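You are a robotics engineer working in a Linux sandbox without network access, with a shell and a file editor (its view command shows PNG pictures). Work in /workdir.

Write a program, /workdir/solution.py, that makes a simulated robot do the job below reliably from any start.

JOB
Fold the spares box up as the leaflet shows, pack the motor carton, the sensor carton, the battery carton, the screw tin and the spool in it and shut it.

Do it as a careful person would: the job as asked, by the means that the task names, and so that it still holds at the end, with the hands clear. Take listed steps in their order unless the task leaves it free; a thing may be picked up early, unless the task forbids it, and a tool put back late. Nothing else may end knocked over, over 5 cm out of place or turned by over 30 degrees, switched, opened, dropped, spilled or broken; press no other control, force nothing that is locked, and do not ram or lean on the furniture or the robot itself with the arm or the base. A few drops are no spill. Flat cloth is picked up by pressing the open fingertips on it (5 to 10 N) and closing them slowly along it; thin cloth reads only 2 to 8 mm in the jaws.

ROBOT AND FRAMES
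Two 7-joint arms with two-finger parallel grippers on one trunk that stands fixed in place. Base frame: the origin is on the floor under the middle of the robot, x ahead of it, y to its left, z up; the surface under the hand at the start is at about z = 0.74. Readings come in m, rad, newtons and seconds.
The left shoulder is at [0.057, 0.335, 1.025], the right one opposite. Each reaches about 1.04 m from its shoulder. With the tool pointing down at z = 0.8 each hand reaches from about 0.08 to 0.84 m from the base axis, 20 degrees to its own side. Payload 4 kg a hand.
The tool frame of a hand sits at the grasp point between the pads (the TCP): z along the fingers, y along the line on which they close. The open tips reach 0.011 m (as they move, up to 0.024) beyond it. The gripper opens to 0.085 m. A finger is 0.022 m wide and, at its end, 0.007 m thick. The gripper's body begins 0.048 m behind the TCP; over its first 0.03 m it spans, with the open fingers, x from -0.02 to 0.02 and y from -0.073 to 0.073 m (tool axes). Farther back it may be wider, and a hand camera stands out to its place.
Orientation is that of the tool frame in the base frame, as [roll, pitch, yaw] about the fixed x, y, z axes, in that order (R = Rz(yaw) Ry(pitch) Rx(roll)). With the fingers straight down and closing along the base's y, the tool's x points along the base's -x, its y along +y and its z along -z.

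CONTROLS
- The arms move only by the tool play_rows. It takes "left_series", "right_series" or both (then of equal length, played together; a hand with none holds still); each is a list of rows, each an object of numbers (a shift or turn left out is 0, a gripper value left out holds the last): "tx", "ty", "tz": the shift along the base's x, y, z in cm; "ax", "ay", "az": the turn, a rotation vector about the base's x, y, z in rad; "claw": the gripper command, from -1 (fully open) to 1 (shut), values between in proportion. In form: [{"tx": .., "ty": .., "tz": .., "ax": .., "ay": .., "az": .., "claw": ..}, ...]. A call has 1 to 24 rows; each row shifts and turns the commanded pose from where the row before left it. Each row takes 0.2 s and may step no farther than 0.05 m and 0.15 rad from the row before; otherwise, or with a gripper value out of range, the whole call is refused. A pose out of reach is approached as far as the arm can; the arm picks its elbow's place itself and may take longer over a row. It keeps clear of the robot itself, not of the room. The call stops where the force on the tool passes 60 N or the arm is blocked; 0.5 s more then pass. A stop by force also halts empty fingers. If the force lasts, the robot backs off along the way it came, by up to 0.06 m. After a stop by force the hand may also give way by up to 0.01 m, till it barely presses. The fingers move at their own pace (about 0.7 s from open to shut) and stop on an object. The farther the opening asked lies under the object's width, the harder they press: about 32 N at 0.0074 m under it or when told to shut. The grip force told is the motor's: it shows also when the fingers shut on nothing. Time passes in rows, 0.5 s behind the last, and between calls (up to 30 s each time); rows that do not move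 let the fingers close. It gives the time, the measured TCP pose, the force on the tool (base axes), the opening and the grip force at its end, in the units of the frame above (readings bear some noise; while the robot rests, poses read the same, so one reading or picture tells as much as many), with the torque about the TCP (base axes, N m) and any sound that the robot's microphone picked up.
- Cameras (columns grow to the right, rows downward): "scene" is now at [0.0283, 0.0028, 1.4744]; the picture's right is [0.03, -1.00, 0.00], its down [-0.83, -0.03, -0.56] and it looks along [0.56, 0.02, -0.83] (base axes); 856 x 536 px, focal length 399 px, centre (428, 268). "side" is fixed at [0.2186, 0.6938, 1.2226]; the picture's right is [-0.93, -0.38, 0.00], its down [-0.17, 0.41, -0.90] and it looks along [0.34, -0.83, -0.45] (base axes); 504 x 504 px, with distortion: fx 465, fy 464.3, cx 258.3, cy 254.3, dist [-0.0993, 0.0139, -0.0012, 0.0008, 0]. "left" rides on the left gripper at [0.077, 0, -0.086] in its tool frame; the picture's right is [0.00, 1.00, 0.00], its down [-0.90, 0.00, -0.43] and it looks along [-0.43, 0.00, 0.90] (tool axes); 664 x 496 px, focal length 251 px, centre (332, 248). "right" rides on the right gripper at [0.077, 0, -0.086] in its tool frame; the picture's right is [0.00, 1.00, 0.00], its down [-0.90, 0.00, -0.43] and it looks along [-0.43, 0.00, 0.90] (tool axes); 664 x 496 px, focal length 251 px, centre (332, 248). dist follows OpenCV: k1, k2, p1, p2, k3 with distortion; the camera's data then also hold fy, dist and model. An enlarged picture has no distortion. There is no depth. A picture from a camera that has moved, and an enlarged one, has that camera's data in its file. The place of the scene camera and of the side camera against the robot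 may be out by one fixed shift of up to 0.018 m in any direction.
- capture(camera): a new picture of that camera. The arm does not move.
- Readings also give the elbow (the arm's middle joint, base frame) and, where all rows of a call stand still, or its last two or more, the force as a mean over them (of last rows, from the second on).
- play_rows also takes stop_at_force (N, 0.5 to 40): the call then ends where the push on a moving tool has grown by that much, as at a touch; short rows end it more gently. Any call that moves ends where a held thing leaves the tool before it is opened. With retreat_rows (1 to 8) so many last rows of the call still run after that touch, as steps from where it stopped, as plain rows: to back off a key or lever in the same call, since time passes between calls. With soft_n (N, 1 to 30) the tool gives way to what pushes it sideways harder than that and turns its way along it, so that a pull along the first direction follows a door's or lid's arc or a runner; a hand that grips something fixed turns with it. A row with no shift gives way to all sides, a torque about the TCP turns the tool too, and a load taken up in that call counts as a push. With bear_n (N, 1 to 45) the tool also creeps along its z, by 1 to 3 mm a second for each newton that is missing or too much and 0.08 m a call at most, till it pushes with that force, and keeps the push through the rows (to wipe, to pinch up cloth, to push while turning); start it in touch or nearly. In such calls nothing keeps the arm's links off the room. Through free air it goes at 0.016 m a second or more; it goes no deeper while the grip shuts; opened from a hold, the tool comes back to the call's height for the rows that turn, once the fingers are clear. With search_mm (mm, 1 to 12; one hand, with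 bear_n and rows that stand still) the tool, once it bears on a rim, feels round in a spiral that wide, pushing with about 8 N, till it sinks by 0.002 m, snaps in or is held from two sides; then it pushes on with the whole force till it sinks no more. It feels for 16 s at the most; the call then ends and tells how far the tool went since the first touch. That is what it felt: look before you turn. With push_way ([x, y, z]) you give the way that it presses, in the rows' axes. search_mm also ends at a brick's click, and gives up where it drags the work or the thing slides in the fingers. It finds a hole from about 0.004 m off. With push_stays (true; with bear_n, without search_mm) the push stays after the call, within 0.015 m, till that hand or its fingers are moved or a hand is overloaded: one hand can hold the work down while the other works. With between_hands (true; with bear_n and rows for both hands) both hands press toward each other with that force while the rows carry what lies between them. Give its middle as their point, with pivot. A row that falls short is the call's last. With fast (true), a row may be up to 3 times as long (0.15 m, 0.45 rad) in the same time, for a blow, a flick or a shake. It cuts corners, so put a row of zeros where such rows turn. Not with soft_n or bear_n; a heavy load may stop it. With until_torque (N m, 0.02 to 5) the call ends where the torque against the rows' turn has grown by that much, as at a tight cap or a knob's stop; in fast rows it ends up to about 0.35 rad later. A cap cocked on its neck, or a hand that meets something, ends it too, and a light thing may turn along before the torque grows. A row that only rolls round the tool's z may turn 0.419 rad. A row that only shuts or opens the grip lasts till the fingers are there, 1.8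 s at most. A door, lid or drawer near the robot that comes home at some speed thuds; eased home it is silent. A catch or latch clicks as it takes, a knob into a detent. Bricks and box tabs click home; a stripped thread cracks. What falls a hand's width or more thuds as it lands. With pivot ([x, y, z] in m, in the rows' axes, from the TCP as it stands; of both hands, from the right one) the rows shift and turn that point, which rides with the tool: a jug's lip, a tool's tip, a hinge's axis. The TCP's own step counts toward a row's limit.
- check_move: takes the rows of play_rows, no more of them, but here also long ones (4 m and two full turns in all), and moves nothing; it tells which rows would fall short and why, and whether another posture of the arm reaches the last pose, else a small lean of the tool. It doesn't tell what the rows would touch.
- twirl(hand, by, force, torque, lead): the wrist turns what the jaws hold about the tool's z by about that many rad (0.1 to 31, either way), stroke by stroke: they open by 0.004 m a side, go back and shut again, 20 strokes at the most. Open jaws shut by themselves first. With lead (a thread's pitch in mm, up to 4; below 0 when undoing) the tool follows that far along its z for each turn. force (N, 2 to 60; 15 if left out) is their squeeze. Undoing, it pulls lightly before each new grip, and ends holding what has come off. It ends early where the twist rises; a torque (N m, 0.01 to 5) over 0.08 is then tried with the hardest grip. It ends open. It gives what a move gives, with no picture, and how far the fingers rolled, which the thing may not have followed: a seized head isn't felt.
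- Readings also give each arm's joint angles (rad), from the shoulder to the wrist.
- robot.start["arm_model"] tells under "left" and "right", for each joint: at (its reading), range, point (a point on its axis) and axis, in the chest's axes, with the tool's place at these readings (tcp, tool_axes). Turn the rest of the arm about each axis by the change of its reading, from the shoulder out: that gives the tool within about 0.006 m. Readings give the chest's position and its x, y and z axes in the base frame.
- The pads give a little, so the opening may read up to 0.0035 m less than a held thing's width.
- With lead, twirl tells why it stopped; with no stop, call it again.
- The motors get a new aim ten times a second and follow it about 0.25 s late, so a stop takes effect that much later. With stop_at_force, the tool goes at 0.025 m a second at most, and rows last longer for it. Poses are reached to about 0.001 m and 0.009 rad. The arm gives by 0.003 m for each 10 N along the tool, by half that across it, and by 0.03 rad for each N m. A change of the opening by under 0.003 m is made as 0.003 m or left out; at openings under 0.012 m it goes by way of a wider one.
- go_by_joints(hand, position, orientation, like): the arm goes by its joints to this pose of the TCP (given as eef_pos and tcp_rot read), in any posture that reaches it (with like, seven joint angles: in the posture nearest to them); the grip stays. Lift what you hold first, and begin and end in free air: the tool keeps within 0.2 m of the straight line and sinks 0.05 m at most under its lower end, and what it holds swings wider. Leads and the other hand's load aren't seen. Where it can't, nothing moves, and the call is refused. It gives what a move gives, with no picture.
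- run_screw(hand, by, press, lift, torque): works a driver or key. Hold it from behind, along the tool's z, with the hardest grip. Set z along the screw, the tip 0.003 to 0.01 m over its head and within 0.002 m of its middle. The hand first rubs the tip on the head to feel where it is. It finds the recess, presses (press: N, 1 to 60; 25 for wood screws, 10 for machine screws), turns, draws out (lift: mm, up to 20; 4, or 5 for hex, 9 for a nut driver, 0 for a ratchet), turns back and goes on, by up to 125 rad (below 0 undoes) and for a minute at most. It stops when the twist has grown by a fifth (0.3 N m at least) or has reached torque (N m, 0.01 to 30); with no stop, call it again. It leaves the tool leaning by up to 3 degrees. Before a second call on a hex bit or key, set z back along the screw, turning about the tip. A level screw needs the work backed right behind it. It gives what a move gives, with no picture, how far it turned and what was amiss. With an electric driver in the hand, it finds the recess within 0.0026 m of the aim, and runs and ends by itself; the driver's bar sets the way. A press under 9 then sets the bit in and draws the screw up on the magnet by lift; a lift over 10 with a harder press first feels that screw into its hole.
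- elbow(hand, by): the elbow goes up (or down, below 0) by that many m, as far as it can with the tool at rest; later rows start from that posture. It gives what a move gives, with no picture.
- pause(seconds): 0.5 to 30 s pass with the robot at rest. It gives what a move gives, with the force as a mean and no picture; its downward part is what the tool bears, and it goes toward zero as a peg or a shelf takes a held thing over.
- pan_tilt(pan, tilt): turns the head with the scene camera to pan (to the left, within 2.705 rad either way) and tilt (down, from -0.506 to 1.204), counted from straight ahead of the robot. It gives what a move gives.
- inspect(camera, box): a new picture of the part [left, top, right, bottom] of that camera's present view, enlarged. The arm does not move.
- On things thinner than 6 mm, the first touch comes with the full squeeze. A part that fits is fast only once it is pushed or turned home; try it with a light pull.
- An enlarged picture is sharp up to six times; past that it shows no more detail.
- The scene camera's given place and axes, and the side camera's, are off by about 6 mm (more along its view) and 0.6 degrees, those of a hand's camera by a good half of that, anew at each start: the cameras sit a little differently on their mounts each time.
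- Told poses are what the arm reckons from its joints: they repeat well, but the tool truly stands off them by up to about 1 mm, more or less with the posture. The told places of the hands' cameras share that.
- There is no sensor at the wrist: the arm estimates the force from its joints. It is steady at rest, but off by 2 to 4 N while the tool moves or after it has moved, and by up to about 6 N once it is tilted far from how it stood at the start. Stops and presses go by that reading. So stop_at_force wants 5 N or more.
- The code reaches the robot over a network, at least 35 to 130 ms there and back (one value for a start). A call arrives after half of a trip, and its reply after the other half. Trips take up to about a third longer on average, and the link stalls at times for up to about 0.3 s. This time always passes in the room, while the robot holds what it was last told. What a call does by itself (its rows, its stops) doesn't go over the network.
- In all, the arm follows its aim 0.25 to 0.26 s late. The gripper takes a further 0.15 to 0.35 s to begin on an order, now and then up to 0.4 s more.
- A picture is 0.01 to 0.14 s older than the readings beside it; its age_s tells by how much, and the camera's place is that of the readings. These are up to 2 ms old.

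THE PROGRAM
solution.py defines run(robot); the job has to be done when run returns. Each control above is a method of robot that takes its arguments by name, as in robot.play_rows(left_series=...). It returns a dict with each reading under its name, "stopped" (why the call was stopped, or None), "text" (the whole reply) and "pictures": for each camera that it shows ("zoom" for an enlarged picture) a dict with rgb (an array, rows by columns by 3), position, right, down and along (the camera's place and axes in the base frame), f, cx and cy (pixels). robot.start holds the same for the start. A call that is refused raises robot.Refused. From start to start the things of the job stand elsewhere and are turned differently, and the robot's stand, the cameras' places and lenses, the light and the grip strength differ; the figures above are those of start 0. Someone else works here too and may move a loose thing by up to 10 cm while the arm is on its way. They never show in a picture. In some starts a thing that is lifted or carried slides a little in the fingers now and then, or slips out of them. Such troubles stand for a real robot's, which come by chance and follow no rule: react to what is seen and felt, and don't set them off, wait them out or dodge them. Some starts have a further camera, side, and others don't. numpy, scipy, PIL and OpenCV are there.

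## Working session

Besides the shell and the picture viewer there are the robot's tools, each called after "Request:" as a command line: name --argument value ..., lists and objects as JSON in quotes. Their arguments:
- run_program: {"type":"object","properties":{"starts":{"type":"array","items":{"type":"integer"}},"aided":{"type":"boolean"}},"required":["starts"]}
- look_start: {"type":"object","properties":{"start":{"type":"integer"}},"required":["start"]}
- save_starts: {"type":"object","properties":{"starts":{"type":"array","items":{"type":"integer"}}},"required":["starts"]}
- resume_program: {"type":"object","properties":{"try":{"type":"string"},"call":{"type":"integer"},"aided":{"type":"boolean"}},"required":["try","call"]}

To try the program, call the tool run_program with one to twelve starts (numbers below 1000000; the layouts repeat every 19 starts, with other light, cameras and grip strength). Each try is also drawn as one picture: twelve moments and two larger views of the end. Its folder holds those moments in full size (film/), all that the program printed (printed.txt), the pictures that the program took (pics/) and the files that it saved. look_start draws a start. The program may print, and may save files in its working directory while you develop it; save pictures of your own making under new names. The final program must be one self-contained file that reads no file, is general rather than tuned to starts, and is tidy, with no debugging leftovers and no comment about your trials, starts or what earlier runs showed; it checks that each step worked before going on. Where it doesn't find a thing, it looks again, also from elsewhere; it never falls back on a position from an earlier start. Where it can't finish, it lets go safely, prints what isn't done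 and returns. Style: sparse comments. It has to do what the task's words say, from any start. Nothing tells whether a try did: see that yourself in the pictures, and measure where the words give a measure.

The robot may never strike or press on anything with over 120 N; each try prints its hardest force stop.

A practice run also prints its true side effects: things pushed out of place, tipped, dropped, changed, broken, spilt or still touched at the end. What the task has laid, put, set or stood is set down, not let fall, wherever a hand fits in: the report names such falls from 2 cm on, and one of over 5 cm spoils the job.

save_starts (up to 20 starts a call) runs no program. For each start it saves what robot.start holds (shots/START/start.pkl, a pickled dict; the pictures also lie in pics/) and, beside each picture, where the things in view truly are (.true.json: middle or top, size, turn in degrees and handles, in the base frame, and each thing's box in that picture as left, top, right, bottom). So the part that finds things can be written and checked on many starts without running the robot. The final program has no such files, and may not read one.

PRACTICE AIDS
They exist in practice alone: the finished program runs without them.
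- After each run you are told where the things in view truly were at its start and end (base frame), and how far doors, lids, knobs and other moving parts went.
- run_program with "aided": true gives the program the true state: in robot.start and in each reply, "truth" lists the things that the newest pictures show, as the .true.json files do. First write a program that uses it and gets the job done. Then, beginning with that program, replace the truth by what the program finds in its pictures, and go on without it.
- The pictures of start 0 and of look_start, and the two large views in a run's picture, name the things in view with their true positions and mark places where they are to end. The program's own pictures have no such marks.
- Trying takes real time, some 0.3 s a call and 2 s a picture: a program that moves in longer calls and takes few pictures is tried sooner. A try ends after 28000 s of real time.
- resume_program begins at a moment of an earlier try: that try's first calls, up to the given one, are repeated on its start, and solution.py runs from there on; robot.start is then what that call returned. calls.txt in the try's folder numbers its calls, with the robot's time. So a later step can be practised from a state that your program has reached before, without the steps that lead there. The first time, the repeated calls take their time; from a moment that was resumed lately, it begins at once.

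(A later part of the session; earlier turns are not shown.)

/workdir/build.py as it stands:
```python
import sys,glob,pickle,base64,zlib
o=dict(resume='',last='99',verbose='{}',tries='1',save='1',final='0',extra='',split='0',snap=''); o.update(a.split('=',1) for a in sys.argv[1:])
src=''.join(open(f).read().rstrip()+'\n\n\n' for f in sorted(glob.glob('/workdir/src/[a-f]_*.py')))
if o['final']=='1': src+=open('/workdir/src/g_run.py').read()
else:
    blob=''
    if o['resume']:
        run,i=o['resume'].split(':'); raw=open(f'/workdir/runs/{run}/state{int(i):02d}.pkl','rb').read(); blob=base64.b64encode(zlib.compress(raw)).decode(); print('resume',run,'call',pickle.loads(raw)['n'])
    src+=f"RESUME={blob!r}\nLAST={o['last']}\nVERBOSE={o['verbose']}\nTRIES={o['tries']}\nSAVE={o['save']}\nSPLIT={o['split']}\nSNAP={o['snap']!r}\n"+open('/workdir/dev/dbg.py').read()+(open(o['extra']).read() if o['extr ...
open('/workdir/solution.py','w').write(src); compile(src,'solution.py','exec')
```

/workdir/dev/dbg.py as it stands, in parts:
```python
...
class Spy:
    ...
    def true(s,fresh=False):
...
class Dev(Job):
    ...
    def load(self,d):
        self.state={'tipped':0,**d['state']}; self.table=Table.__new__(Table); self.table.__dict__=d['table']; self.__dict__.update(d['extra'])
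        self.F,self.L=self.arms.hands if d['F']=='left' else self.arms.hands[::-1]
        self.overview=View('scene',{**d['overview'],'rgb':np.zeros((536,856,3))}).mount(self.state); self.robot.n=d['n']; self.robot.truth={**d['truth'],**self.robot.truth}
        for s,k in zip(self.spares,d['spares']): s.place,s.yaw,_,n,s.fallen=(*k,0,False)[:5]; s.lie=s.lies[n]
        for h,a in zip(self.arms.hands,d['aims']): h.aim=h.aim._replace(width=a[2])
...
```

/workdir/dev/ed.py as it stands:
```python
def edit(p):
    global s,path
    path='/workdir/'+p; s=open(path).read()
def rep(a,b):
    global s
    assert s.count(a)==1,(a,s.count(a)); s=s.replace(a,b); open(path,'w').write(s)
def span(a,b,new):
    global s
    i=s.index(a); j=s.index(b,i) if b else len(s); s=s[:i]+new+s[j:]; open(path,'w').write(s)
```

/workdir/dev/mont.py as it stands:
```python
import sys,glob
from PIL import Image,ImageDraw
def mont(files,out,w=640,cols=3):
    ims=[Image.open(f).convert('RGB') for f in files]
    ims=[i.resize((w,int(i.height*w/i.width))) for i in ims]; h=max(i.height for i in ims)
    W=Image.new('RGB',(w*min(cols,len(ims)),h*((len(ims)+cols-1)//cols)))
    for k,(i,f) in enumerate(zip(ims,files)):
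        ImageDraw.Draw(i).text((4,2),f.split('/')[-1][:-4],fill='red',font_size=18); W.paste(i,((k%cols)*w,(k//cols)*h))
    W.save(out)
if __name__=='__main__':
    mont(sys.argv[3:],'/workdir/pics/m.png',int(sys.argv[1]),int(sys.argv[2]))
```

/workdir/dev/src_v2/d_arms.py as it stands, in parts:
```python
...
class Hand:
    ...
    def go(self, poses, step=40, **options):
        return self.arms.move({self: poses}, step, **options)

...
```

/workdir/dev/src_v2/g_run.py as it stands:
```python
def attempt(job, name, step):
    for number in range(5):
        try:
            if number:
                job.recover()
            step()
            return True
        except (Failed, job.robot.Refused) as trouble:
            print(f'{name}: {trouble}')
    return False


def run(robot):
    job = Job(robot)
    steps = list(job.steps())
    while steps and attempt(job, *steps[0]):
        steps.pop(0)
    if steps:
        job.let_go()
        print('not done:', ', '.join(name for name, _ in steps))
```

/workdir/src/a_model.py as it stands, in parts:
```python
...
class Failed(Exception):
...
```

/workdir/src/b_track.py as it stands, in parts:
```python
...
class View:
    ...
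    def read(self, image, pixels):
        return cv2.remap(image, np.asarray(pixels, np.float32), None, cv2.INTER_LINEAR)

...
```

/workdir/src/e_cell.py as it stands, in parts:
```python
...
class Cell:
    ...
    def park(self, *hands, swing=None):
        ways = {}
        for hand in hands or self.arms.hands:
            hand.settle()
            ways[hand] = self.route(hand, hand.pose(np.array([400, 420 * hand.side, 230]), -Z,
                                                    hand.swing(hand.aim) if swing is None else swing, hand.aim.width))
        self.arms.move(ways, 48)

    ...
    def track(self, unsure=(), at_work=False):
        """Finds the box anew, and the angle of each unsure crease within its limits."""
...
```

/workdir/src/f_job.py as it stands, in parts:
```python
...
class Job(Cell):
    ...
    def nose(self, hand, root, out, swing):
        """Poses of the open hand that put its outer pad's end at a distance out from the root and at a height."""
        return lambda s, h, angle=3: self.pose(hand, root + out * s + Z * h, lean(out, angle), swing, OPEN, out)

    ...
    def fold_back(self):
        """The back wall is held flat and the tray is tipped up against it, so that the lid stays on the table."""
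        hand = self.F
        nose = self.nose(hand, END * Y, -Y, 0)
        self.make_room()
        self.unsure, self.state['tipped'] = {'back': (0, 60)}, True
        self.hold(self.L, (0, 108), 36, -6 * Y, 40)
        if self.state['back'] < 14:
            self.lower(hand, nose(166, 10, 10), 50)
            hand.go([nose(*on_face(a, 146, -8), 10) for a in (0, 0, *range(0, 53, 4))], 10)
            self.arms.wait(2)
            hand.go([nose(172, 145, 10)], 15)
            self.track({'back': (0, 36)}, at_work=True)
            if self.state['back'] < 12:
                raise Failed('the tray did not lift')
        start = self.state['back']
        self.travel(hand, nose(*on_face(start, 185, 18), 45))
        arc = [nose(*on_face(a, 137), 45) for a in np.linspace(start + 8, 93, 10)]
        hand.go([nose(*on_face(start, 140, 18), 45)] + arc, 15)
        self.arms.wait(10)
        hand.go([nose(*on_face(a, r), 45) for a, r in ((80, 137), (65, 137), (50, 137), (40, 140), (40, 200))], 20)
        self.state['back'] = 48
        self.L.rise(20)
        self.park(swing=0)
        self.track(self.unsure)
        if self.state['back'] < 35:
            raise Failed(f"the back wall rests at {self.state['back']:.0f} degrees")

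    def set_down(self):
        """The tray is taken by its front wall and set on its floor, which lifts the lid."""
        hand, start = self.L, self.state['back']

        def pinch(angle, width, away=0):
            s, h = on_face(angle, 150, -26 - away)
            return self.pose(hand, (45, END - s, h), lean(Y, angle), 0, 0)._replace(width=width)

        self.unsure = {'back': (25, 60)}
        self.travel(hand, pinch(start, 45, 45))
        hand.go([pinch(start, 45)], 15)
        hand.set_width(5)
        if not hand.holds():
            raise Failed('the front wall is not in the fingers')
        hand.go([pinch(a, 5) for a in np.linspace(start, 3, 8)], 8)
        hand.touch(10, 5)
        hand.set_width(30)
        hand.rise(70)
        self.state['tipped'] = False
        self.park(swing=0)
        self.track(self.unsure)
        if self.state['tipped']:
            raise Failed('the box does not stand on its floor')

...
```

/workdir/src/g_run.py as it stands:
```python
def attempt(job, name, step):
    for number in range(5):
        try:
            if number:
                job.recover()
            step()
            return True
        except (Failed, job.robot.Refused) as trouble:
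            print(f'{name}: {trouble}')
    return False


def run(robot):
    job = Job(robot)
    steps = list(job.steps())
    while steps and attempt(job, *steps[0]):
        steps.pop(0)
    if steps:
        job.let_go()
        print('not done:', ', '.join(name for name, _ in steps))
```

Request:
resume_program --try "057_start31" --call 228 --aided true

```text
start 31: the program ran to its end; ended at 572 s after 44 calls; force stops 0; side effects: none; picture: runs/070_start31/film.png
truly, at the start (base frame, m): spares box middle [0.431, -0.111, 0.741], turned -169.0 degrees; motor carton middle [0.636, 0.09, 0.75], turned 80.0 degrees; spares box inside top [0.431, -0.112, 0.743], turned -169.0 degrees; sensor carton middle [0.502, 0.135, 0.749], turned -91.0 degrees; battery carton middle [0.673, -0.168, 0.748], turned -94.0 degrees; screw tin middle [0.626, -0.261, 0.748], turned -158.0 degrees; spool middle [0.636, -0.082, 0.749], turned 170.0 degrees; spares box lid middle [0.467, -0.304, 0.741], turned to 0.0 degrees (shut 90.0, open 0.0); spares box back wall middle [0.449, -0.21, 0.741], turned to -0.0 degrees (shut 90.0, open 0.0); spares box left lid wing middle [0.571, -0.287, 0.741], turned to 0.0 degrees (shut 90.0, open 0.0); spares box right lid wing middle [0.364, -0.326, 0.741], turned to 0.0 degrees (shut 90.0, open 0.0); spares box lid flap middle [0.484, -0.393, 0.741], turned to 0.0 degrees (shut 90.0, open 0.0); contact cleaner bottle middle [0.525, -0.458, 0.79], turned -90.0 degrees; spares box left back ear middle [0.563, -0.188, 0.741], turned to 0.0 degrees (shut 90.0, open 0.0); glue remover bottle middle [0.465, -0.458, 0.777], turned -90.0 degrees; spares box left front ear middle [0.525, 0.011, 0.741], turned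 to -0.0 degrees (shut 90.0, open 0.0)
truly, at the end (base frame, m): spares box middle [0.425, 0.04, 0.794], turned -179.0 degrees; motor carton middle [0.636, 0.09, 0.75], turned 80.0 degrees; spares box inside top [0.425, 0.038, 0.794], turned -179.0 degrees; sensor carton middle [0.575, 0.256, 0.749], turned -91.0 degrees; battery carton middle [0.673, -0.168, 0.748], turned -94.0 degrees; screw tin middle [0.626, -0.261, 0.748], turned -158.0 degrees; spool middle [0.636, -0.082, 0.749], turned 170.0 degrees; alcohol bottle middle [0.403, -0.458, 0.786], turned -90.0 degrees; glue remover bottle middle [0.465, -0.458, 0.777], turned -90.0 degrees; flux bottle middle [0.342, -0.458, 0.772], turned -90.0 degrees; contact cleaner bottle middle [0.525, -0.458, 0.79], turned -90.0 degrees; lens fluid bottle middle [0.285, -0.458, 0.781], turned -90.0 degrees; main controller module middle [0.525, 0.447, 0.746], turned -90.0 degrees; motor driver module middle [0.587, 0.46, 0.75], turned -90.0 degrees; spares box lid flap middle [0.428, -0.227, 0.742], turned to 0.0 degrees (shut 90.0, open 0.0); cleaning caddy middle [0.37, -0.65, 0.754], turned -90.0 degrees
truly, parts that move: spares box lid turns from 90 (shut) to 0 (open) degrees: 0 at the start, 0 to 2.1 on the way, -0 at the end; spares box back wall turns from 90 (shut) to 0 (open) degrees: -0 at the start, -0.1 to 90.5 on the way, 43 at the end; spares box left lid wing turns from 90 (shut) to 0 (open) degrees: 0 at the start, 0 to 0.1 on the way, 0.1 at the end; spares box right lid wing turns from 90 (shut) to 0 (open) degrees: 0 at the start, 0 to 0.1 on the way, 0.1 at the end; spares box lid flap turns from 90 (shut) to 0 (open) degrees: 0 at the start, 0 to 0 on the way, 0 at the end; spares box left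 back ear turns from 90 (shut) to 0 (open) degrees: 0 at the start, 0 to 90.1 on the way, 86 at the end; spares box left front ear turns from 90 (shut) to 0 (open) degrees: -0 at the start, -0 to 90 on the way, 89.6 at the end; spares box right back ear turns from 90 (shut) to 0 (open) degrees: 87.2 at the start, 86.5 to 90.1 on the way, 86.5 at the end
i=0 fr=90 box 1 1
   . 248 F [  0 -28  52] w86 [  0 -14   1] L [  0 107   4] w0 [ 3 12 36] ba=13 li=0 fr=90 box 1 2
   . 249 F [ -1 -21  71] w86 [  0 -12   2] L [  0 107   4] w0 [ 3 12 36] ba=21 li=0 fr=90 box 1 5
   . 250 F [ -1 -10  90] w86 [  1 -13   5] L [  0 107   4] w0 [ 3 11 36] ba=29 li=0 fr=90 box 1 10
   . 251 F [ -1   3 108] w86 [  2 -12   6] L [  0 107   4] w0 [ 3 11 36] ba=37 li=0 fr=90 box 1 16
   . 252 F [ -1  18 123] w86 [  2 -11   9] L [  0 107   4] w0 [ 3 11 36] ba=45 li=0 fr=90 box -0 23
   . 253 F [ -1  31 134] w86 [  2 -10  11] L [  0 107   4] w0 [ 3 11 36] ba=51 li=0 fr=90 box -0 29
   . 254 F [ -1  31 134] w86 [  2 -10  11] L [  0 107   4] w0 [ 3 11 36] ba=52 li=0 fr=90 box -0 29
   . 255 F [  1 -15 143] w85 [ 1  0 -1] L [  0 107   4] w0 [ 3 11 36] ba=16 li=0 fr=89 box 1 3
   . 256 F [  0 -52 153] w85 [ 1 -1 -1] L [  0 107   4] w0 [ 3 11 36] ba=16 li=0 fr=89 box 1 3
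 T 257 424 60 180.4 e 0.4 3.3 -0.6 a0.87 ba=16(16)
   . 258 F [  1 -75  65] w85 [ 0 -1  0] L [  0 107   4] w0 [ 3 11 36] ba=16 li=0 fr=89 box 0 3
   . 259 F [  1 -32  53] w85 [ 1 -2 -1] L [  0 107   4] w0 [ 3 11 35] ba=16 li=0 fr=89 box 0 3
   . 260 F [  1 -14  94] w85 [ 1 -2 -2] L [  0 107   4] w0 [ 3 11 36] ba=30 li=0 fr=89 box 1 10
   . 261 F [  1   7 125] w85 [ 0 -2 -2] L [  0 107   4] w0 [ 3 11 36] ba=44 li=0 fr=89 box -0 21
   . 262 F [  1  34 147] w85 [ 1 -2  0] L [  0 107   4] w0 [ 3 11 36] ba=58 li=0 fr=89 box -0 36
   . 263 F [  0  67 163] w85 [ 0 -2 -1] L [  0 107   4] w0 [ 3 11 35] ba=74 li=0 fr=89 box -0 55
   . 264 F [  1 104 168] w85 [-1 -4 -1] L [  0 107   4] w0 [ 3 10 35] ba=89 li=0 fr=89 box -0 75
   . 265 F [  0 112 170] w85 [ 2 -5  1] L [  0 107   4] w0 [ 3 11 36] ba=90 li=2 fr=89 box 0 79
   . 266 F [  0 112 170] w85 [ 2 -5  1] L [  0 107   4] w0 [ 3 11 36] ba=90 li=2 fr=89 box 0 79
   . 267 F [  0  48 155] w85 [ 0  0 -1] L [  0 107   4] w0 [ 3 11 35] ba=65 li=2 fr=89 box -0 44
   . 268 F [  1  -1 120] w85 [ 0 -1 -1] L [  0 107   4] w0 [ 3 10 36] ba=43 li=2 fr=89 box -0 20
   . 269 F [  0 -47 160] w85 [ 0 -1 -2] L [  0 107   4] w0 [ 3 11 36] ba=43 li=2 fr=89 box -0 20
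   . 270 F [ -1 -46 159] w85 [ 0 -1 -2] L [  1 104  10] w0 [-1 -2 -1] ba=43 li=-0 fr=89 box -0 20
   . 271 F [  23 -360  231] w85 [-1 -1 -1] L [ 28 480 230] w0 [ 0 -2 -2] ba=43 li=-0 fr=89 box -0 20
 T 272 424 61 180.5 e -0.9 21.1 -0.5 a0.91 ba=44(~43)
tight
10:228
END 11 call 272 x=425 y=40 ya=-179 li=-0 ba=43 wi-=0 wi+=0 fl=0 be-=86 fe-=90 fe+=90 in=87 to=92 fr=89 si+=90 si-=90 be+=86
```

```bash
cd /workdir && head -22 runs/070_start31/printed.txt; ls runs/070_start31/pics | tail -4; python3 dev/mont.py 640 2 $(ls runs/070_start31/pics/*zoom.png | tail -4); python3 build.py resume=070_start31:11 last=14 verbose="{11:['back','lid','flap'],14:['back','lid']}" split=0
```

```text
# 10 he back wall 228
   . 231 F [  0 -15  30] w0 [ 1 -1 -1] L [ 55 491 230] w0 [-1 -2 -1] ba=-0 li=0 fr=89 box -0 0
   . 232 F [  1 -15   3] w0 [ 1 -1  1] L [ 56 491 230] w0 [-1 -2 -1] ba=-0 li=0 fr=89 box -0 0
   . 233 F [  1 -15   3] w0 [ 1 -1  1] L [  0 199  30] w0 [ 0 -1 -1] ba=-0 li=-0 fr=89 box -0 1
   . 234 F [  1 -15   3] w0 [ 1 -1  1] L [  1 200   3] w0 [ 1 -1  1] ba=-0 li=0 fr=89 box -0 1
   . 235 F [  1 -15   3] w0 [ 3 -3 13] L [  1 200   2] w0 [ 4  1 11] ba=-0 li=0 fr=89 box -0 1
   . 236 F [16 -1  3] w0 [-2 -5 10] L [ 23 214   2] w0 [-5 -2 11] ba=-0 li=0 fr=89 box 14 14
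   . 237 F [20  1 28] w0 [ 1 -1 -1] L [ 29 215  26] w0 [ 0 -2 -2] ba=-0 li=0 fr=89 box 16 15
   . 239 F [  21 -362  230] w0 [ 1  0 -1] L [ 26 478 230] w0 [-1 -1  0] ba=-0 li=0 fr=89 box 0 1
   . 240 F [  21 -362  230] w0 [ 1  0 -1] L [  0 107  31] w0 [-1 -2 -2] ba=-0 li=0 fr=89 box 0 1
   . 241 F [  21 -362  230] w0 [ 1 -1 -1] L [  0 107   4] w0 [-2  0  1] ba=-0 li=0 fr=89 box 0 0
   . 242 F [  21 -362  230] w0 [ 1 -1 -1] L [ -1 105   4] w0 [ 3 12 36] ba=-0 li=0 fr=89 box -1 -2
   . 244 F [  0 -46  68] w85 [ 1 -1  0] L [  0 108   4] w0 [ 3 11 36] ba=-0 li=0 fr=89 box 0 0
   . 245 F [  0 -47  18] w85 [ 2 -1 -1] L [  0 107   4] w0 [ 3 12 36] ba=-0 li=0 fr=89 box 0 0
   . 246 F [  0 -35  17] w86 [  1 -13   2] L [  0 107   4] w0 [ 3 12 36] ba=-0 li=0 fr=90 box 0 0
   . 247 F [  0 -33  31] w86 [  1 -13   0] L [  0 107   4] w0 [ 3 12 36] ba=5 li=0 fr=90 box 1 1
   . 248 F [  0 -28  52] w86 [  0 -14   1] L [  0 107   4] w0 [ 3 12 36] ba=13 li=0 fr=90 box 1 2
   . 249 F [ -1 -21  71] w86 [  0 -12   2] L [  0 107   4] w0 [ 3 12 36] ba=21 li=0 fr=90 box 1 5
   . 250 F [ -1 -10  90] w86 [  1 -13   5] L [  0 107   4] w0 [ 3 11 36] ba=29 li=0 fr=90 box 1 10
   . 251 F [ -1   3 108] w86 [  2 -12   6] L [  0 107   4] w0 [ 3 11 36] ba=37 li=0 fr=90 box 1 16
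   . 252 F [ -1  18 123] w86 [  2 -11   9] L [  0 107   4] w0 [ 3 11 36] ba=45 li=0 fr=90 box -0 23
   . 253 F [ -1  31 134] w86 [  2 -10  11] L [  0 107   4] w0 [ 3 11 36] ba=51 li=0 fr=90 box -0 29
303_zoom.json
303_zoom.png
319_zoom.json
319_zoom.png
resume 070_start31 call 272
```

View /workdir/pics/m.png

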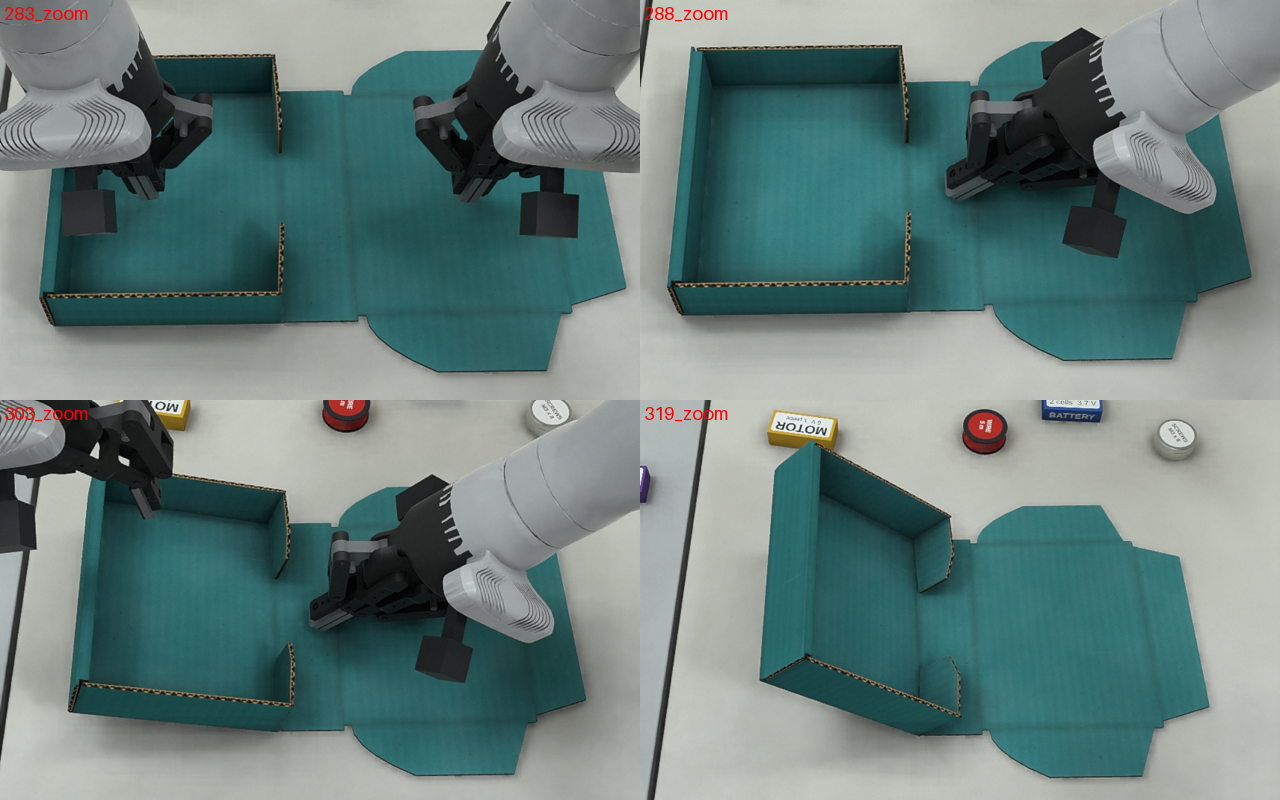

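Request:
resume_program --try "070_start31" --call 272 --aided true

```text
start 31: the program ran to its end; ended at 768 s after 86 calls; force stops 0; side effects: none; picture: runs/071_start31/film.png
truly, at the start (base frame, m): spares box middle [0.431, -0.111, 0.741], turned -169.0 degrees; motor carton middle [0.636, 0.09, 0.75], turned 80.0 degrees; spares box inside top [0.431, -0.112, 0.743], turned -169.0 degrees; sensor carton middle [0.502, 0.135, 0.749], turned -91.0 degrees; battery carton middle [0.673, -0.168, 0.748], turned -94.0 degrees; screw tin middle [0.626, -0.261, 0.748], turned -158.0 degrees; spool middle [0.636, -0.082, 0.749], turned 170.0 degrees; spares box lid middle [0.467, -0.304, 0.741], turned to 0.0 degrees (shut 90.0, open 0.0); spares box back wall middle [0.449, -0.21, 0.741], turned to -0.0 degrees (shut 90.0, open 0.0); spares box left lid wing middle [0.571, -0.287, 0.741], turned to 0.0 degrees (shut 90.0, open 0.0); spares box right lid wing middle [0.364, -0.326, 0.741], turned to 0.0 degrees (shut 90.0, open 0.0); spares box lid flap middle [0.484, -0.393, 0.741], turned to 0.0 degrees (shut 90.0, open 0.0); contact cleaner bottle middle [0.525, -0.458, 0.79], turned -90.0 degrees; spares box left back ear middle [0.563, -0.188, 0.741], turned to 0.0 degrees (shut 90.0, open 0.0); glue remover bottle middle [0.465, -0.458, 0.777], turned -90.0 degrees; spares box left front ear middle [0.525, 0.011, 0.741], turned to -0.0 degrees (shut 90.0, open 0.0)
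truly, at the end (base frame, m): spares box middle [0.426, 0.053, 0.741], turned -180.0 degrees; motor carton middle [0.388, 0.08, 0.753], turned 0.0 degrees; spares box inside top [0.426, 0.051, 0.743], turned -180.0 degrees; sensor carton middle [0.575, 0.256, 0.749], turned -91.0 degrees; battery carton middle [0.673, -0.168, 0.748], turned -94.0 degrees; screw tin middle [0.626, -0.261, 0.748], turned -158.0 degrees; spool middle [0.636, -0.082, 0.749], turned 170.0 degrees; alcohol bottle middle [0.403, -0.458, 0.786], turned -90.0 degrees; glue remover bottle middle [0.465, -0.458, 0.777], turned -90.0 degrees; flux bottle middle [0.342, -0.458, 0.772], turned -90.0 degrees; contact cleaner bottle middle [0.525, -0.458, 0.79], turned -90.0 degrees; lens fluid bottle middle [0.285, -0.458, 0.781], turned -90.0 degrees; spares box lid flap middle [0.427, -0.169, 0.882], turned to 58.9 degrees (shut 90.0, open 0.0); main controller module middle [0.525, 0.447, 0.746], turned -90.0 degrees; motor driver module middle [0.587, 0.46, 0.75], turned -90.0 degrees; cleaning caddy middle [0.37, -0.65, 0.754], turned -90.0 degrees
truly, parts that move: spares box lid turns from 90 (shut) to 0 (open) degrees: 0 at the start, 0 to 2.1 on the way, -0 at the end; spares box back wall turns from 90 (shut) to 0 (open) degrees: -0 at the start, -0.1 to 90.5 on the way, 39.7 at the end; spares box left lid wing turns from 90 (shut) to 0 (open) degrees: 0 at the start, 0 to 167.5 on the way, 100.1 at the end; spares box right lid wing turns from 90 (shut) to 0 (open) degrees: 0 at the start, 0 to 166 on the way, 99.3 at the end; spares box lid flap turns from 90 (shut) to 0 (open) degrees: 0 at the start, 0 to 101.2 on the way, 58.9 at the end; spares box left back ear turns from 90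 (shut) to 0 (open) degrees: 0 at the start, 0 to 90.1 on the way, 85.8 at the end; spares box left front ear turns from 90 (shut) to 0 (open) degrees: -0 at the start, -0 to -0 on the way, -0 at the end; spares box wall top turns from 90 (shut) to 0 (open) degrees: 92.4 at the start, 89.1 to 92.4 on the way, 89.1 at the end
=43(~42)
# 14 motor carton 327
 T 328 425 55 180.6 e -0.6 20.5 -0.4 a0.90 wi-=101(~100) ba=43(~42)
   . 329 F [  21 -364  230] w0 [ 2  0 -2] L [ 41 165 180] w45 [-1 -1 -1] ba=42 li=-0 box -0 20
   . 330 F [  21 -364  230] w0 [ 1  0 -1] L [ 46  17 158] w45 [-2 -2  1] ba=42 li=-0 box -0 20
   . 331 F [  21 -364  230] w0 [ 1  0 -1] L [ 46 -14 124] w45 [ 0 -3 -2] ba=42 li=-0 box -0 20
   . 332 F [  21 -364  230] w0 [ 1  0 -1] L [ 46 -16 123] w10 [-2 -3 -2] ba=42 li=-0 box -0 20
   . 333 F [  21 -364  230] w0 [ 1 -1 -1] L [ 46 -71  36] w10 [ 0 -2 -1] ba=40 li=-0 box -1 1
   . 334 F [  21 -364  230] w0 [ 1 -1 -1] L [ 46 -72  31] w10 [ 0 -1  1] ba=40 li=-0 box -1 2
   . 335 F [  21 -364  230] w0 [ 1 -1 -1] L [ 46 -72  30] w30 [ 0  0 -1] ba=40 li=-0 box -1 2
   . 336 F [  21 -364  230] w0 [ 1 -1 -1] L [ 46 -71 102] w30 [ 0 -2  0] ba=40 li=-0 box -1 2
   . 337 F [  21 -364  230] w0 [ 0 -1 -1] L [ 31 475 229] w30 [ 0 -1 -3] ba=40 li=-0 box -1 2
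   . 340 F [-210  -36   76] w40 [ 2  1 -1] L [ 26 473 229] w30 [-1 -1 -3] ba=40 li=-0 box -0 0
   . 341 F [-209  -37   75] w40 [1 0 0] L [ 26 473 229] w30 [-1 -1 -3] ba=40 li=-0 box -0 0
   . 343 F [-210  -37   31] w40 [ 2 -1  0] L [ 26 473 229] w30 [ 0 -2 -3] ba=40 li=-0 box -0 0
   . 344 F [-210  -37    5] w40 [0 0 0] L [ 26 473 229] w30 [ 0 -2 -3] ba=40 li=-0 box -0 0
   . 345 F [-210  -37    4] w28 [1 0 0] L [ 26 473 229] w30 [ 0 -2 -3] ba=40 li=-0 box -0 0
   . 346 F [ 38 -27  68] w28 [ 1 -1 -1] L [ 26 473 229] w30 [ 0 -2 -2] ba=40 li=-0 box -0 0
   . 348 F [ 38 -28  68] w28 [ 2  0 -1] L [ 26 473 229] w30 [ 0 -2 -2] ba=40 li=-0 box -0 0
   . 349 F [ 38 -28  68] w28 [ 2  0 -1] L [ 26 473 229] w30 [ 0 -2 -2] ba=40 li=-0 box -0 0
   . 351 F [ 38 -26  34] w28 [2 0 0] L [ 26 473 229] w30 [ 1 -2 -2] ba=40 li=-0 box -0 0
   . 352 F [ 38 -26   6] w28 [ 1 -1  1] L [ 26 473 229] w30 [ 1 -2 -2] ba=40 li=-0 box -0 0
   . 353 F [ 38 -27   8] w28 [ 0 -1  0] L [ 26 473 229] w30 [ 1 -2 -2] ba=40 li=-0 box -0 0
   . 354 F [ 38 -27   8] w34 [0 0 0] L [ 26 473 229] w30 [ 1 -2 -2] ba=40 li=-0 box -0 0
   . 355 F [ 38 -26  93] w34 [ 0 -2 -2] L [ 26 473 229] w30 [ 1 -2 -2] ba=40 li=-0 box -0 0
   . 356 F [ 38 -27  93] w34 [ 1 -2 -2] L [ 26 473 229] w30 [ 1 -2 -2] ba=40 li=-0 box -0 0
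   . 358 F [  26 -367  230] w34 [ 1  0 -1] L [ 26 473 229] w30 [ 1 -1 -2] ba=40 li=-0 box -0 0
tight 337r7
11:272 12:290 13:309 14:327
END 15 call 358 x=426 y=53 ya=-180 li=-0 ba=40 wi-=100 wi+=99 fl=59 be-=86 fe-=90 fe+=90 in=90 to=89 fr=89 si+=90 si-=90 be+=86
```

```bash
cd /workdir && head -28 runs/071_start31/printed.txt; python3 dev/mont.py 400 4 $(ls runs/071_start31/film/*.png)
```

```text
# 11 old the flap 272
 T 273 424 61 180.5 e -0.9 21.1 -0.5 a0.91 
   . 275 F [-25 145  31] w0 [ 1 -2 -1] L [ 28 481 230] w0 [-1 -2 -2] ba=43 li=-0 fl=0 box -1 21
   . 276 F [-26 145   4] w0 [ 1 -2  0] L [ 28 481 230] w0 [ 0 -2 -2] ba=43 li=-0 fl=0 box -1 21
   . 277 F [-27 147   3] w0 [  7 -18  36] L [ 29 480 231] w0 [ 0 -2 -2] ba=42 li=0 fl=0 box -2 23
 T 278 425 59 180.5 e -0.8 21.0 -0.5 a0.92 
   . 279 F [-26 145   3] w0 [  7 -17  35] L [ 25 273  29] w85 [-1 -2  0] ba=42 li=0 fl=0 box -1 21
   . 280 F [-26 145   3] w0 [  7 -17  35] L [ 25 273   2] w85 [ 1 -1  0] ba=42 li=0 fl=0 box -1 21
   . 281 F [-26 146   3] w0 [  7 -17  35] L [ 24 250  31] w86 [ 0 13 12] ba=42 li=0 fl=50 box -1 21
   . 282 F [-26 146   3] w0 [  7 -17  35] L [ 24 250  32] w86 [ 0 13 12] ba=42 li=0 fl=51 box -1 21
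   . 283 F [-26 146   2] w0 [  7 -17  36] L [ 25 276  32] w85 [ 1 -2  0] ba=42 li=0 fl=24 box -1 21
 T 284 425 59 180.5 e -0.5 21.0 -0.5 a0.91 fl=22(24)
   . 285 F [-26 146   3] w0 [  7 -17  35] L [ 25 222  32] w85 [1 2 0] ba=42 li=0 fl=100 box -0 21
   . 286 F [-26 146   3] w0 [  7 -17  35] L [ 25 221  32] w85 [1 1 0] ba=42 li=0 fl=101 box -0 21
   . 287 F [-26 146   3] w0 [  7 -16  35] L [ 25 265 102] w85 [ 0  0 -2] ba=42 li=0 fl=59 box -0 21
   . 288 F [-25 148   4] w0 [ 1 -2  1] L [ 24 265 102] w85 [ 0 -1 -1] ba=42 li=-0 fl=59 box -0 22
   . 289 F [  24 -360  230] w0 [ 3  1 -1] L [ 30 479 230] w85 [ 0 -2  0] ba=42 li=-0 fl=59 box -0 22
 T 290 426 58 180.4 e -0.3 20.7 -0.6 a0.92 fl=59(59) ba=43(~42)
# 12 he near wing 290
 T 291 426 58 180.4 e -0.4 20.7 -0.6 a0.91 
 T 296 426 57 180.3 e -0.9 20.4 -0.7 a0.92 
 T 303 425 56 180.9 e -0.6 20.3 -0.1 a0.90 wi+=21(20)
 T 309 424 57 181.0 e -0.4 20.5 0.0 a0.91 wi+=101(~99) ba=43(~42)
# 13 the far wing 309
 T 310 424 57 181.0 e -0.4 20.5 0.0 a0.90 
 T 315 424 56 181.0 e -1.1 20.4 0.0 a0.91 
 T 321 425 56 180.6 e -0.9 20.7 -0.4 a0.91 wi-=21(25)
 T 327 425 55 180.6 e -0.6 20.4 -0.4 a0.90 wi-=101(~100) ba=43(~42)
```

View /workdir/pics/m.png

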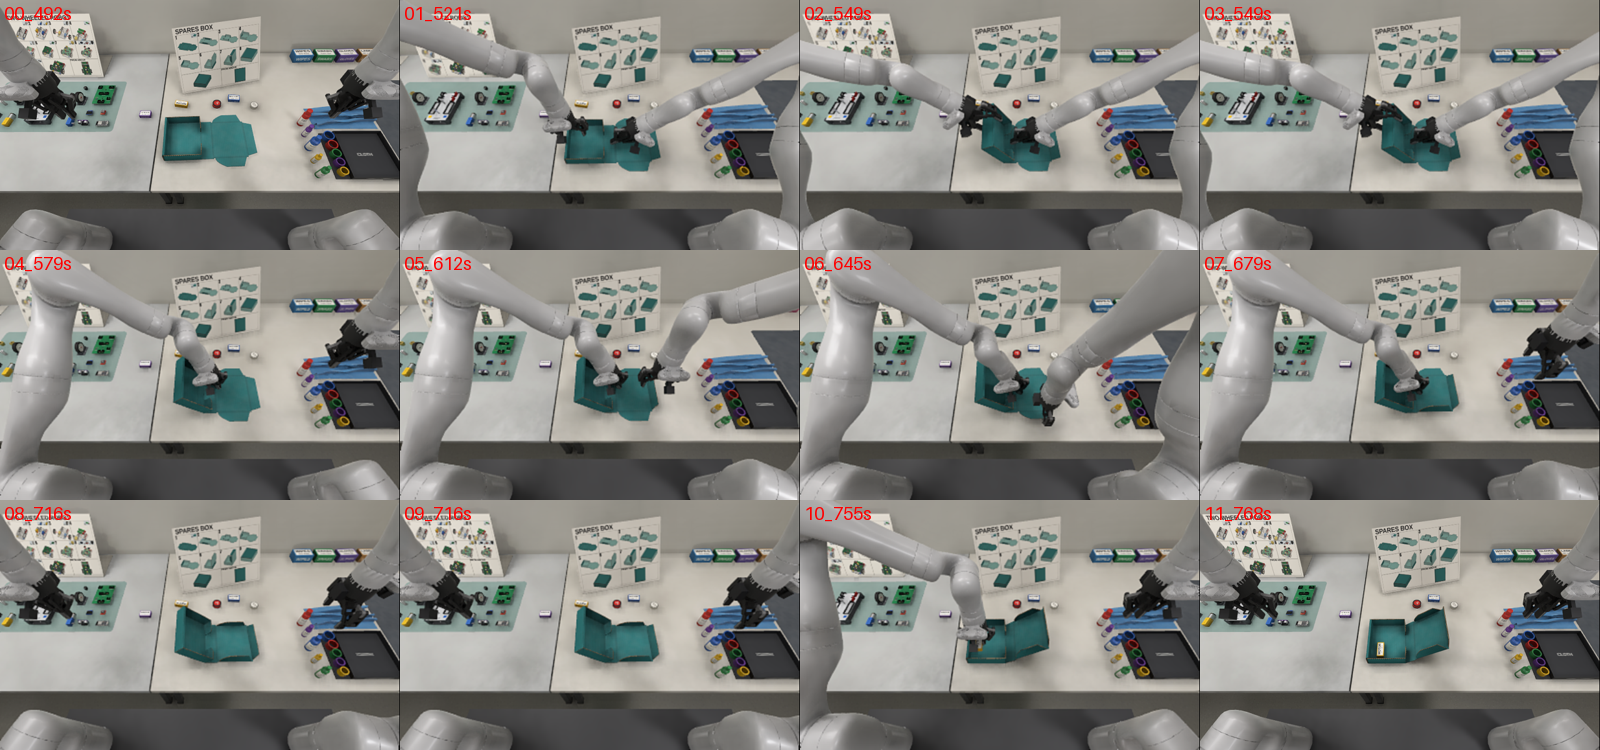

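```bash
cd /workdir && python3 - <<'E'
import pickle,numpy as np
np.set_printoptions(precision=2,suppress=True,linewidth=200)
for run,lo,hi in (('071_start31',325,340),('057_start31',292,320)):
    print(run); last=None
    for n,h,q in pickle.load(open(f'runs/{run}/joints.pkl','rb')):
        if h=='right' and lo<=n<=hi and (last is None or abs(q-last).max()>.15): print(n,q); last=q
exec(open('dev/ed.py').read())
edit('src/f_job.py')
rep("range(0, 53, 4))], 10)","range(0, 61, 4))], 10)")
rep("hand.go([nose(172, 145, 10)], 15)\n            self.track({'back': (0, 36)}, at_work=True)","hand.go([nose(172, 150, 10)], 15)\n            self.track({'back': (0, 40)}, at_work=True)")
E
```

```text
071_start31
325 [ 0.3   0.66 -0.06  1.6   0.03  0.94 -1.92]
326 [-0.21  0.18  0.06  1.88 -0.02  1.09 -1.27]
329 [-0.4   0.36 -0.74  2.07 -0.38  0.7   1.63]
330 [-0.32  0.76 -1.11  2.09  0.1   0.23  2.56]
331 [-0.17  0.81 -0.99  2.08  0.12  0.12  2.53]
333 [ 0.8   0.83 -0.25  1.47  0.23  0.82  2.03]
336 [ 0.77  0.74 -0.3   1.41  0.21  0.98  2.05]
337 [-1.1   0.33 -1.08  1.83  0.32  1.17  3.06]
057_start31
295 [-0.23  0.18  0.04  1.89 -0.01  1.08 -1.31]
299 [-0.3   0.63 -0.31  2.02 -0.76  0.52 -0.83]
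300 [-0.27  0.81 -0.39  2.   -0.85  0.32 -0.75]
302 [ 1.11  0.82  0.69  1.41 -0.05  1.16 -2.11]
304 [ 0.81  0.62  0.5   1.77 -0.26  0.73 -1.78]
308 [-0.5   0.46 -0.62  2.   -0.42  0.69  1.86]
309 [-1.04  1.02 -1.29  2.04  0.28  0.67  2.89]
310 [-0.9   1.23 -1.14  2.1   0.63  0.44  2.69]
311 [-0.21  0.74 -1.1   1.84  0.43  0.58  2.16]
313 [-0.97  1.06 -1.42  2.05  0.45  0.65  2.61]
315 [-1.04  0.94 -1.63  1.92  0.31  0.87  2.55]
316 [-1.23  0.64 -1.51  1.85  0.66  1.31  2.68]
```

```bash
cd /workdir && python3 - <<'E'
exec(open('dev/ed.py').read())
edit('src/f_job.py')
rep("""        self.state['tipped'] = False
        self.park(swing=0)
""","""        self.state['tipped'] = False
        self.park(hand, swing=30)
""")
E
cat > dev/x_tip.py <<'E'
_steps=Job.steps
def steps(self):
    S=list(_steps(self))
    once=[]
    def back():
        if not once:
            once.append(1); t=self.travel
            def travel(hand,goal):
                if self.state['back']>12: del self.travel; raise Failed('forced')
                t(hand,goal)
            self.travel=travel
        S[10][1]()
    def flap():
        if len(once)<2:
            once.append(1); self.goal={**self.goal,'x':self.goal['x']+20,'y':self.goal['y']+30,'yaw':self.goal['yaw']+6}
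        S[11][1]()
    def wing():
        if len(once)<3:
            once.append(1); self.set_down(); self.state['tipped']=True; print('rocked over', self.robot.n)
        S[12][1]()
    return S[:10]+[('back',back),('flap',flap),('wing',wing)]+S[13:]
Dev.steps=steps
_refine=Dev.refine
def refine(self,b,u,h):
    r=Job.refine(self,b,u,h); print(' R',self.robot.n,'%.2f'%r[0],'tip',int(r[1]['tipped']),' '.join('%s=%.0f'%(k,r[1][k]) for k in ('x','y','yaw','back')),'true back %.0f z %.0f'%(self.robot.true().get('back',-1),self.robot.truth['spares box']['centre'][2]*1000-741)); return r
Dev.refine=refine
E
python3 build.py resume=057_start31:10 last=13 tries=4 extra=dev/x_tip.py save=0
```

```text
resume 057_start31 call 228
```

Request:
resume_program --try "057_start31" --call 228 --aided true

```text
start 31: the program ran to its end; ended at 1129 s after 409 calls; force stops 0; side effects: none; picture: runs/072_start31/film.png
truly, at the start (base frame, m): spares box middle [0.431, -0.111, 0.741], turned -169.0 degrees; motor carton middle [0.636, 0.09, 0.75], turned 80.0 degrees; spares box inside top [0.431, -0.112, 0.743], turned -169.0 degrees; sensor carton middle [0.502, 0.135, 0.749], turned -91.0 degrees; battery carton middle [0.673, -0.168, 0.748], turned -94.0 degrees; screw tin middle [0.626, -0.261, 0.748], turned -158.0 degrees; spool middle [0.636, -0.082, 0.749], turned 170.0 degrees; spares box lid middle [0.467, -0.304, 0.741], turned to 0.0 degrees (shut 90.0, open 0.0); spares box back wall middle [0.449, -0.21, 0.741], turned to -0.0 degrees (shut 90.0, open 0.0); spares box left lid wing middle [0.571, -0.287, 0.741], turned to 0.0 degrees (shut 90.0, open 0.0); spares box right lid wing middle [0.364, -0.326, 0.741], turned to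 0.0 degrees (shut 90.0, open 0.0); spares box lid flap middle [0.484, -0.393, 0.741], turned to 0.0 degrees (shut 90.0, open 0.0); contact cleaner bottle middle [0.525, -0.458, 0.79], turned -90.0 degrees; spares box left back ear middle [0.563, -0.188, 0.741], turned to 0.0 degrees (shut 90.0, open 0.0); glue remover bottle middle [0.465, -0.458, 0.777], turned -90.0 degrees; spares box left front ear middle [0.525, 0.011, 0.741], turned to -0.0 degrees (shut 90.0, open 0.0)
truly, at the end (base frame, m): spares box middle [0.461, 0.072, 0.79], turned -179.0 degrees; motor carton middle [0.686, 0.134, 0.75], turned 0.0 degrees; spares box inside top [0.461, 0.069, 0.79], turned -179.0 degrees; sensor carton middle [0.596, 0.289, 0.749], turned -180.0 degrees; battery carton middle [0.673, -0.168, 0.748], turned -94.0 degrees; screw tin middle [0.626, -0.261, 0.748], turned -158.0 degrees; spool middle [0.666, -0.024, 0.749], turned 169.0 degrees; spares box back wall middle [0.463, -0.012, 0.741], turned to 39.2 degrees (shut 90.0, open 0.0); spares box right back ear middle [0.398, -0.003, 0.761], turned to 86.2 degrees (shut 90.0, open 0.0); spares box lid flap middle [0.467, -0.198, 0.742], turned to 0.1 degrees (shut 90.0, open 0.0); spares box lid middle [0.465, -0.107, 0.741], turned to -0.0 degrees (shut 90.0, open 0.0); spares box left back ear middle [0.528, -0.001, 0.761], turned to 85.6 degrees (shut 90.0, open 0.0); spares box left lid wing middle [0.57, -0.108, 0.742], turned to 0.1 degrees (shut 90.0, open 0.0); spares box right lid wing middle [0.36, -0.112, 0.742], turned to 0.1 degrees (shut 90.0, open 0.0); spares box right side middle [0.37, 0.055, 0.809], turned to 89.5 degrees (shut 90.0, open 0.0); spares box left side middle [0.553, 0.058, 0.809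], turned to 89.5 degrees (shut 90.0, open 0.0)
truly, parts that move: spares box lid turns from 90 (shut) to 0 (open) degrees: 0 at the start, -0.8 to 2.2 on the way, -0 at the end; spares box back wall turns from 90 (shut) to 0 (open) degrees: -0 at the start, -0.1 to 90.5 on the way, 39.2 at the end; spares box left lid wing turns from 90 (shut) to 0 (open) degrees: 0 at the start, 0 to 0.1 on the way, 0.1 at the end; spares box right lid wing turns from 90 (shut) to 0 (open) degrees: 0 at the start, 0 to 0.1 on the way, 0.1 at the end; spares box lid flap turns from 90 (shut) to 0 (open) degrees: 0 at the start, 0 to 0.1 on the way, 0.1 at the end; spares box left back ear turns from 90 (shut) to 0 (open) degrees: 0 at the start, 0 to 90.1 on the way, 85.6 at the end; spares box left front ear turns from 90 (shut) to 0 (open) degrees: -0 at the start, -0 to -0 on the way, -0 at the end; spares box wall top turns from 90 (shut) to 0 (open) degrees: 92.4 at the start, 92.1 to 92.4 on the way, 92.1 at the end
 0.60 tip 1 x=463 y=91 yaw=181 back=44 true back 40 z 50
 R 424 0.55 tip 1 x=463 y=90 yaw=181 back=44 true back 40 z 50
 R 428 0.10 tip 0 x=486 y=60 yaw=156 back=44 true back 40 z 50
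 R 429 0.59 tip 1 x=463 y=91 yaw=181 back=44 true back 40 z 50
FAILED 429 flap : the box does not slide into place
 R 431 0.91 tip 1 x=463 y=91 yaw=181 back=41 true back 40 z 50
 R 432 0.90 tip 1 x=463 y=91 yaw=181 back=41 true back 40 z 50
 R 441 0.90 tip 1 x=463 y=91 yaw=181 back=41 true back 40 z 50
 R 449 0.88 tip 1 x=463 y=90 yaw=181 back=41 true back 40 z 49
 R 457 0.89 tip 1 x=462 y=90 yaw=181 back=41 true back 40 z 49
 R 465 0.89 tip 1 x=462 y=90 yaw=181 back=41 true back 40 z 49
 R 473 0.89 tip 1 x=462 y=90 yaw=181 back=41 true back 40 z 49
 R 481 0.89 tip 1 x=462 y=90 yaw=181 back=41 true back 40 z 49
 R 489 0.89 tip 1 x=462 y=90 yaw=181 back=41 true back 40 z 49
 R 497 0.89 tip 1 x=462 y=90 yaw=181 back=41 true back 40 z 49
FAILED 497 flap : the box does not slide into place
 R 501 0.91 tip 1 x=462 y=90 yaw=181 back=40 true back 40 z 49
 R 502 0.90 tip 1 x=462 y=90 yaw=181 back=40 true back 40 z 49
 R 511 0.89 tip 1 x=462 y=90 yaw=181 back=40 true back 40 z 49
 R 519 0.89 tip 1 x=462 y=90 yaw=181 back=40 true back 40 z 49
 R 527 0.89 tip 1 x=462 y=90 yaw=181 back=40 true back 40 z 49
 R 535 0.89 tip 1 x=462 y=90 yaw=181 back=40 true back 40 z 49
 R 543 0.89 tip 1 x=462 y=90 yaw=181 back=40 true back 40 z 49
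 R 551 0.89 tip 1 x=462 y=90 yaw=181 back=40 true back 40 z 49
 R 559 0.89 tip 1 x=462 y=90 yaw=181 back=40 true back 40 z 49
 R 567 0.89 tip 1 x=461 y=90 yaw=181 back=40 true back 39 z 49
FAILED 567 flap : the box does not slide into place
 R 571 0.91 tip 1 x=461 y=90 yaw=181 back=40 true back 39 z 49
 R 572 0.90 tip 1 x=461 y=90 yaw=181 back=40 true back 39 z 49
 R 581 0.90 tip 1 x=462 y=90 yaw=181 back=40 true back 39 z 49
 R 589 0.90 tip 1 x=461 y=90 yaw=181 back=40 true back 39 z 49
 R 597 0.89 tip 1 x=461 y=90 yaw=181 back=40 true back 39 z 49
 R 605 0.89 tip 1 x=461 y=90 yaw=181 back=40 true back 39 z 49
 R 613 0.89 tip 1 x=461 y=90 yaw=181 back=40 true back 39 z 49
 R 621 0.90 tip 1 x=461 y=90 yaw=181 back=40 true back 39 z 49
 R 629 0.89 tip 1 x=461 y=90 yaw=181 back=40 true back 39 z 49
 R 637 0.89 tip 1 x=461 y=90 yaw=181 back=40 true back 39 z 49
FAILED 637 flap : the box does not slide into place
tight 291l7 308l7
10:228 11:272
END 11 call 637 x=461 y=72 ya=-179 li=-0 ba=39 wi-=0 wi+=0 fl=0 be-=86 fe-=90 fe+=90 in=87 to=92 fr=89 si+=90 si-=90 be+=86
```

```bash
cd /workdir && head -40 runs/072_start31/printed.txt | cut -c1-150
```

```text
 R 229 0.88 tip 0 x=439 y=72 yaw=182 back=0 true back -0 z 1
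 R 238 0.89 tip 0 x=423 y=58 yaw=180 back=0 true back -0 z 1
 R 243 0.89 tip 1 x=424 y=60 yaw=180 back=0 true back -0 z 0
 R 250 0.87 tip 1 x=424 y=60 yaw=180 back=20 true back 20 z 26
FAILED 250 back : forced
 R 254 0.36 tip 1 x=419 y=66 yaw=185 back=10 true back 19 z 0
 R 258 0.91 tip 0 x=424 y=61 yaw=180 back=18 true back 19 z 0
 R 259 0.24 tip 1 x=414 y=47 yaw=189 back=10 true back 19 z 0
 R 260 0.90 tip 0 x=424 y=61 yaw=180 back=18 true back 19 z 0
 R 265 0.83 tip 1 x=425 y=60 yaw=180 back=18 true back 19 z 25
 R 272 0.91 tip 1 x=424 y=62 yaw=181 back=44 true back 43 z 53
 R 273 0.91 tip 1 x=424 y=62 yaw=181 back=44 true back 43 z 53
 R 333 0.59 tip 1 x=448 y=79 yaw=181 back=44 true back 40 z 50
 R 337 0.11 tip 0 x=470 y=47 yaw=158 back=44 true back 40 z 50
 R 338 0.64 tip 1 x=447 y=79 yaw=181 back=44 true back 40 z 50
 R 346 0.55 tip 1 x=464 y=91 yaw=181 back=44 true back 40 z 50
 R 350 0.09 tip 0 x=486 y=60 yaw=158 back=44 true back 40 z 50
 R 351 0.60 tip 1 x=464 y=91 yaw=181 back=44 true back 40 z 50
 R 359 0.57 tip 1 x=463 y=91 yaw=181 back=44 true back 40 z 50
 R 363 0.10 tip 0 x=486 y=60 yaw=157 back=44 true back 40 z 50
 R 364 0.60 tip 1 x=463 y=91 yaw=181 back=44 true back 40 z 50
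 R 372 0.57 tip 1 x=463 y=91 yaw=181 back=44 true back 40 z 50
 R 376 0.10 tip 0 x=486 y=60 yaw=158 back=44 true back 40 z 50
 R 377 0.60 tip 1 x=463 y=91 yaw=181 back=44 true back 40 z 50
 R 385 0.56 tip 1 x=463 y=91 yaw=181 back=44 true back 40 z 50
 R 389 0.10 tip 0 x=486 y=60 yaw=157 back=44 true back 40 z 50
 R 390 0.60 tip 1 x=463 y=91 yaw=181 back=44 true back 40 z 50
 R 398 0.56 tip 1 x=463 y=91 yaw=181 back=44 true back 40 z 50
 R 402 0.10 tip 0 x=486 y=60 yaw=157 back=44 true back 40 z 50
 R 403 0.60 tip 1 x=463 y=91 yaw=181 back=44 true back 40 z 50
 R 411 0.55 tip 1 x=463 y=90 yaw=181 back=44 true back 40 z 50
 R 415 0.10 tip 0 x=485 y=60 yaw=158 back=44 true back 40 z 50
 R 416 0.60 tip 1 x=463 y=91 yaw=181 back=44 true back 40 z 50
 R 424 0.55 tip 1 x=463 y=90 yaw=181 back=44 true back 40 z 50
 R 428 0.10 tip 0 x=486 y=60 yaw=156 back=44 true back 40 z 50
 R 429 0.59 tip 1 x=463 y=91 yaw=181 back=44 true back 40 z 50
FAILED 429 flap : the box does not slide into place
 R 431 0.91 tip 1 x=463 y=91 yaw=181 back=41 true back 40 z 50
 R 432 0.90 tip 1 x=463 y=91 yaw=181 back=41 true back 40 z 50
 R 441 0.90 tip 1 x=463 y=91 yaw=181 back=41 true back 40 z 50
```

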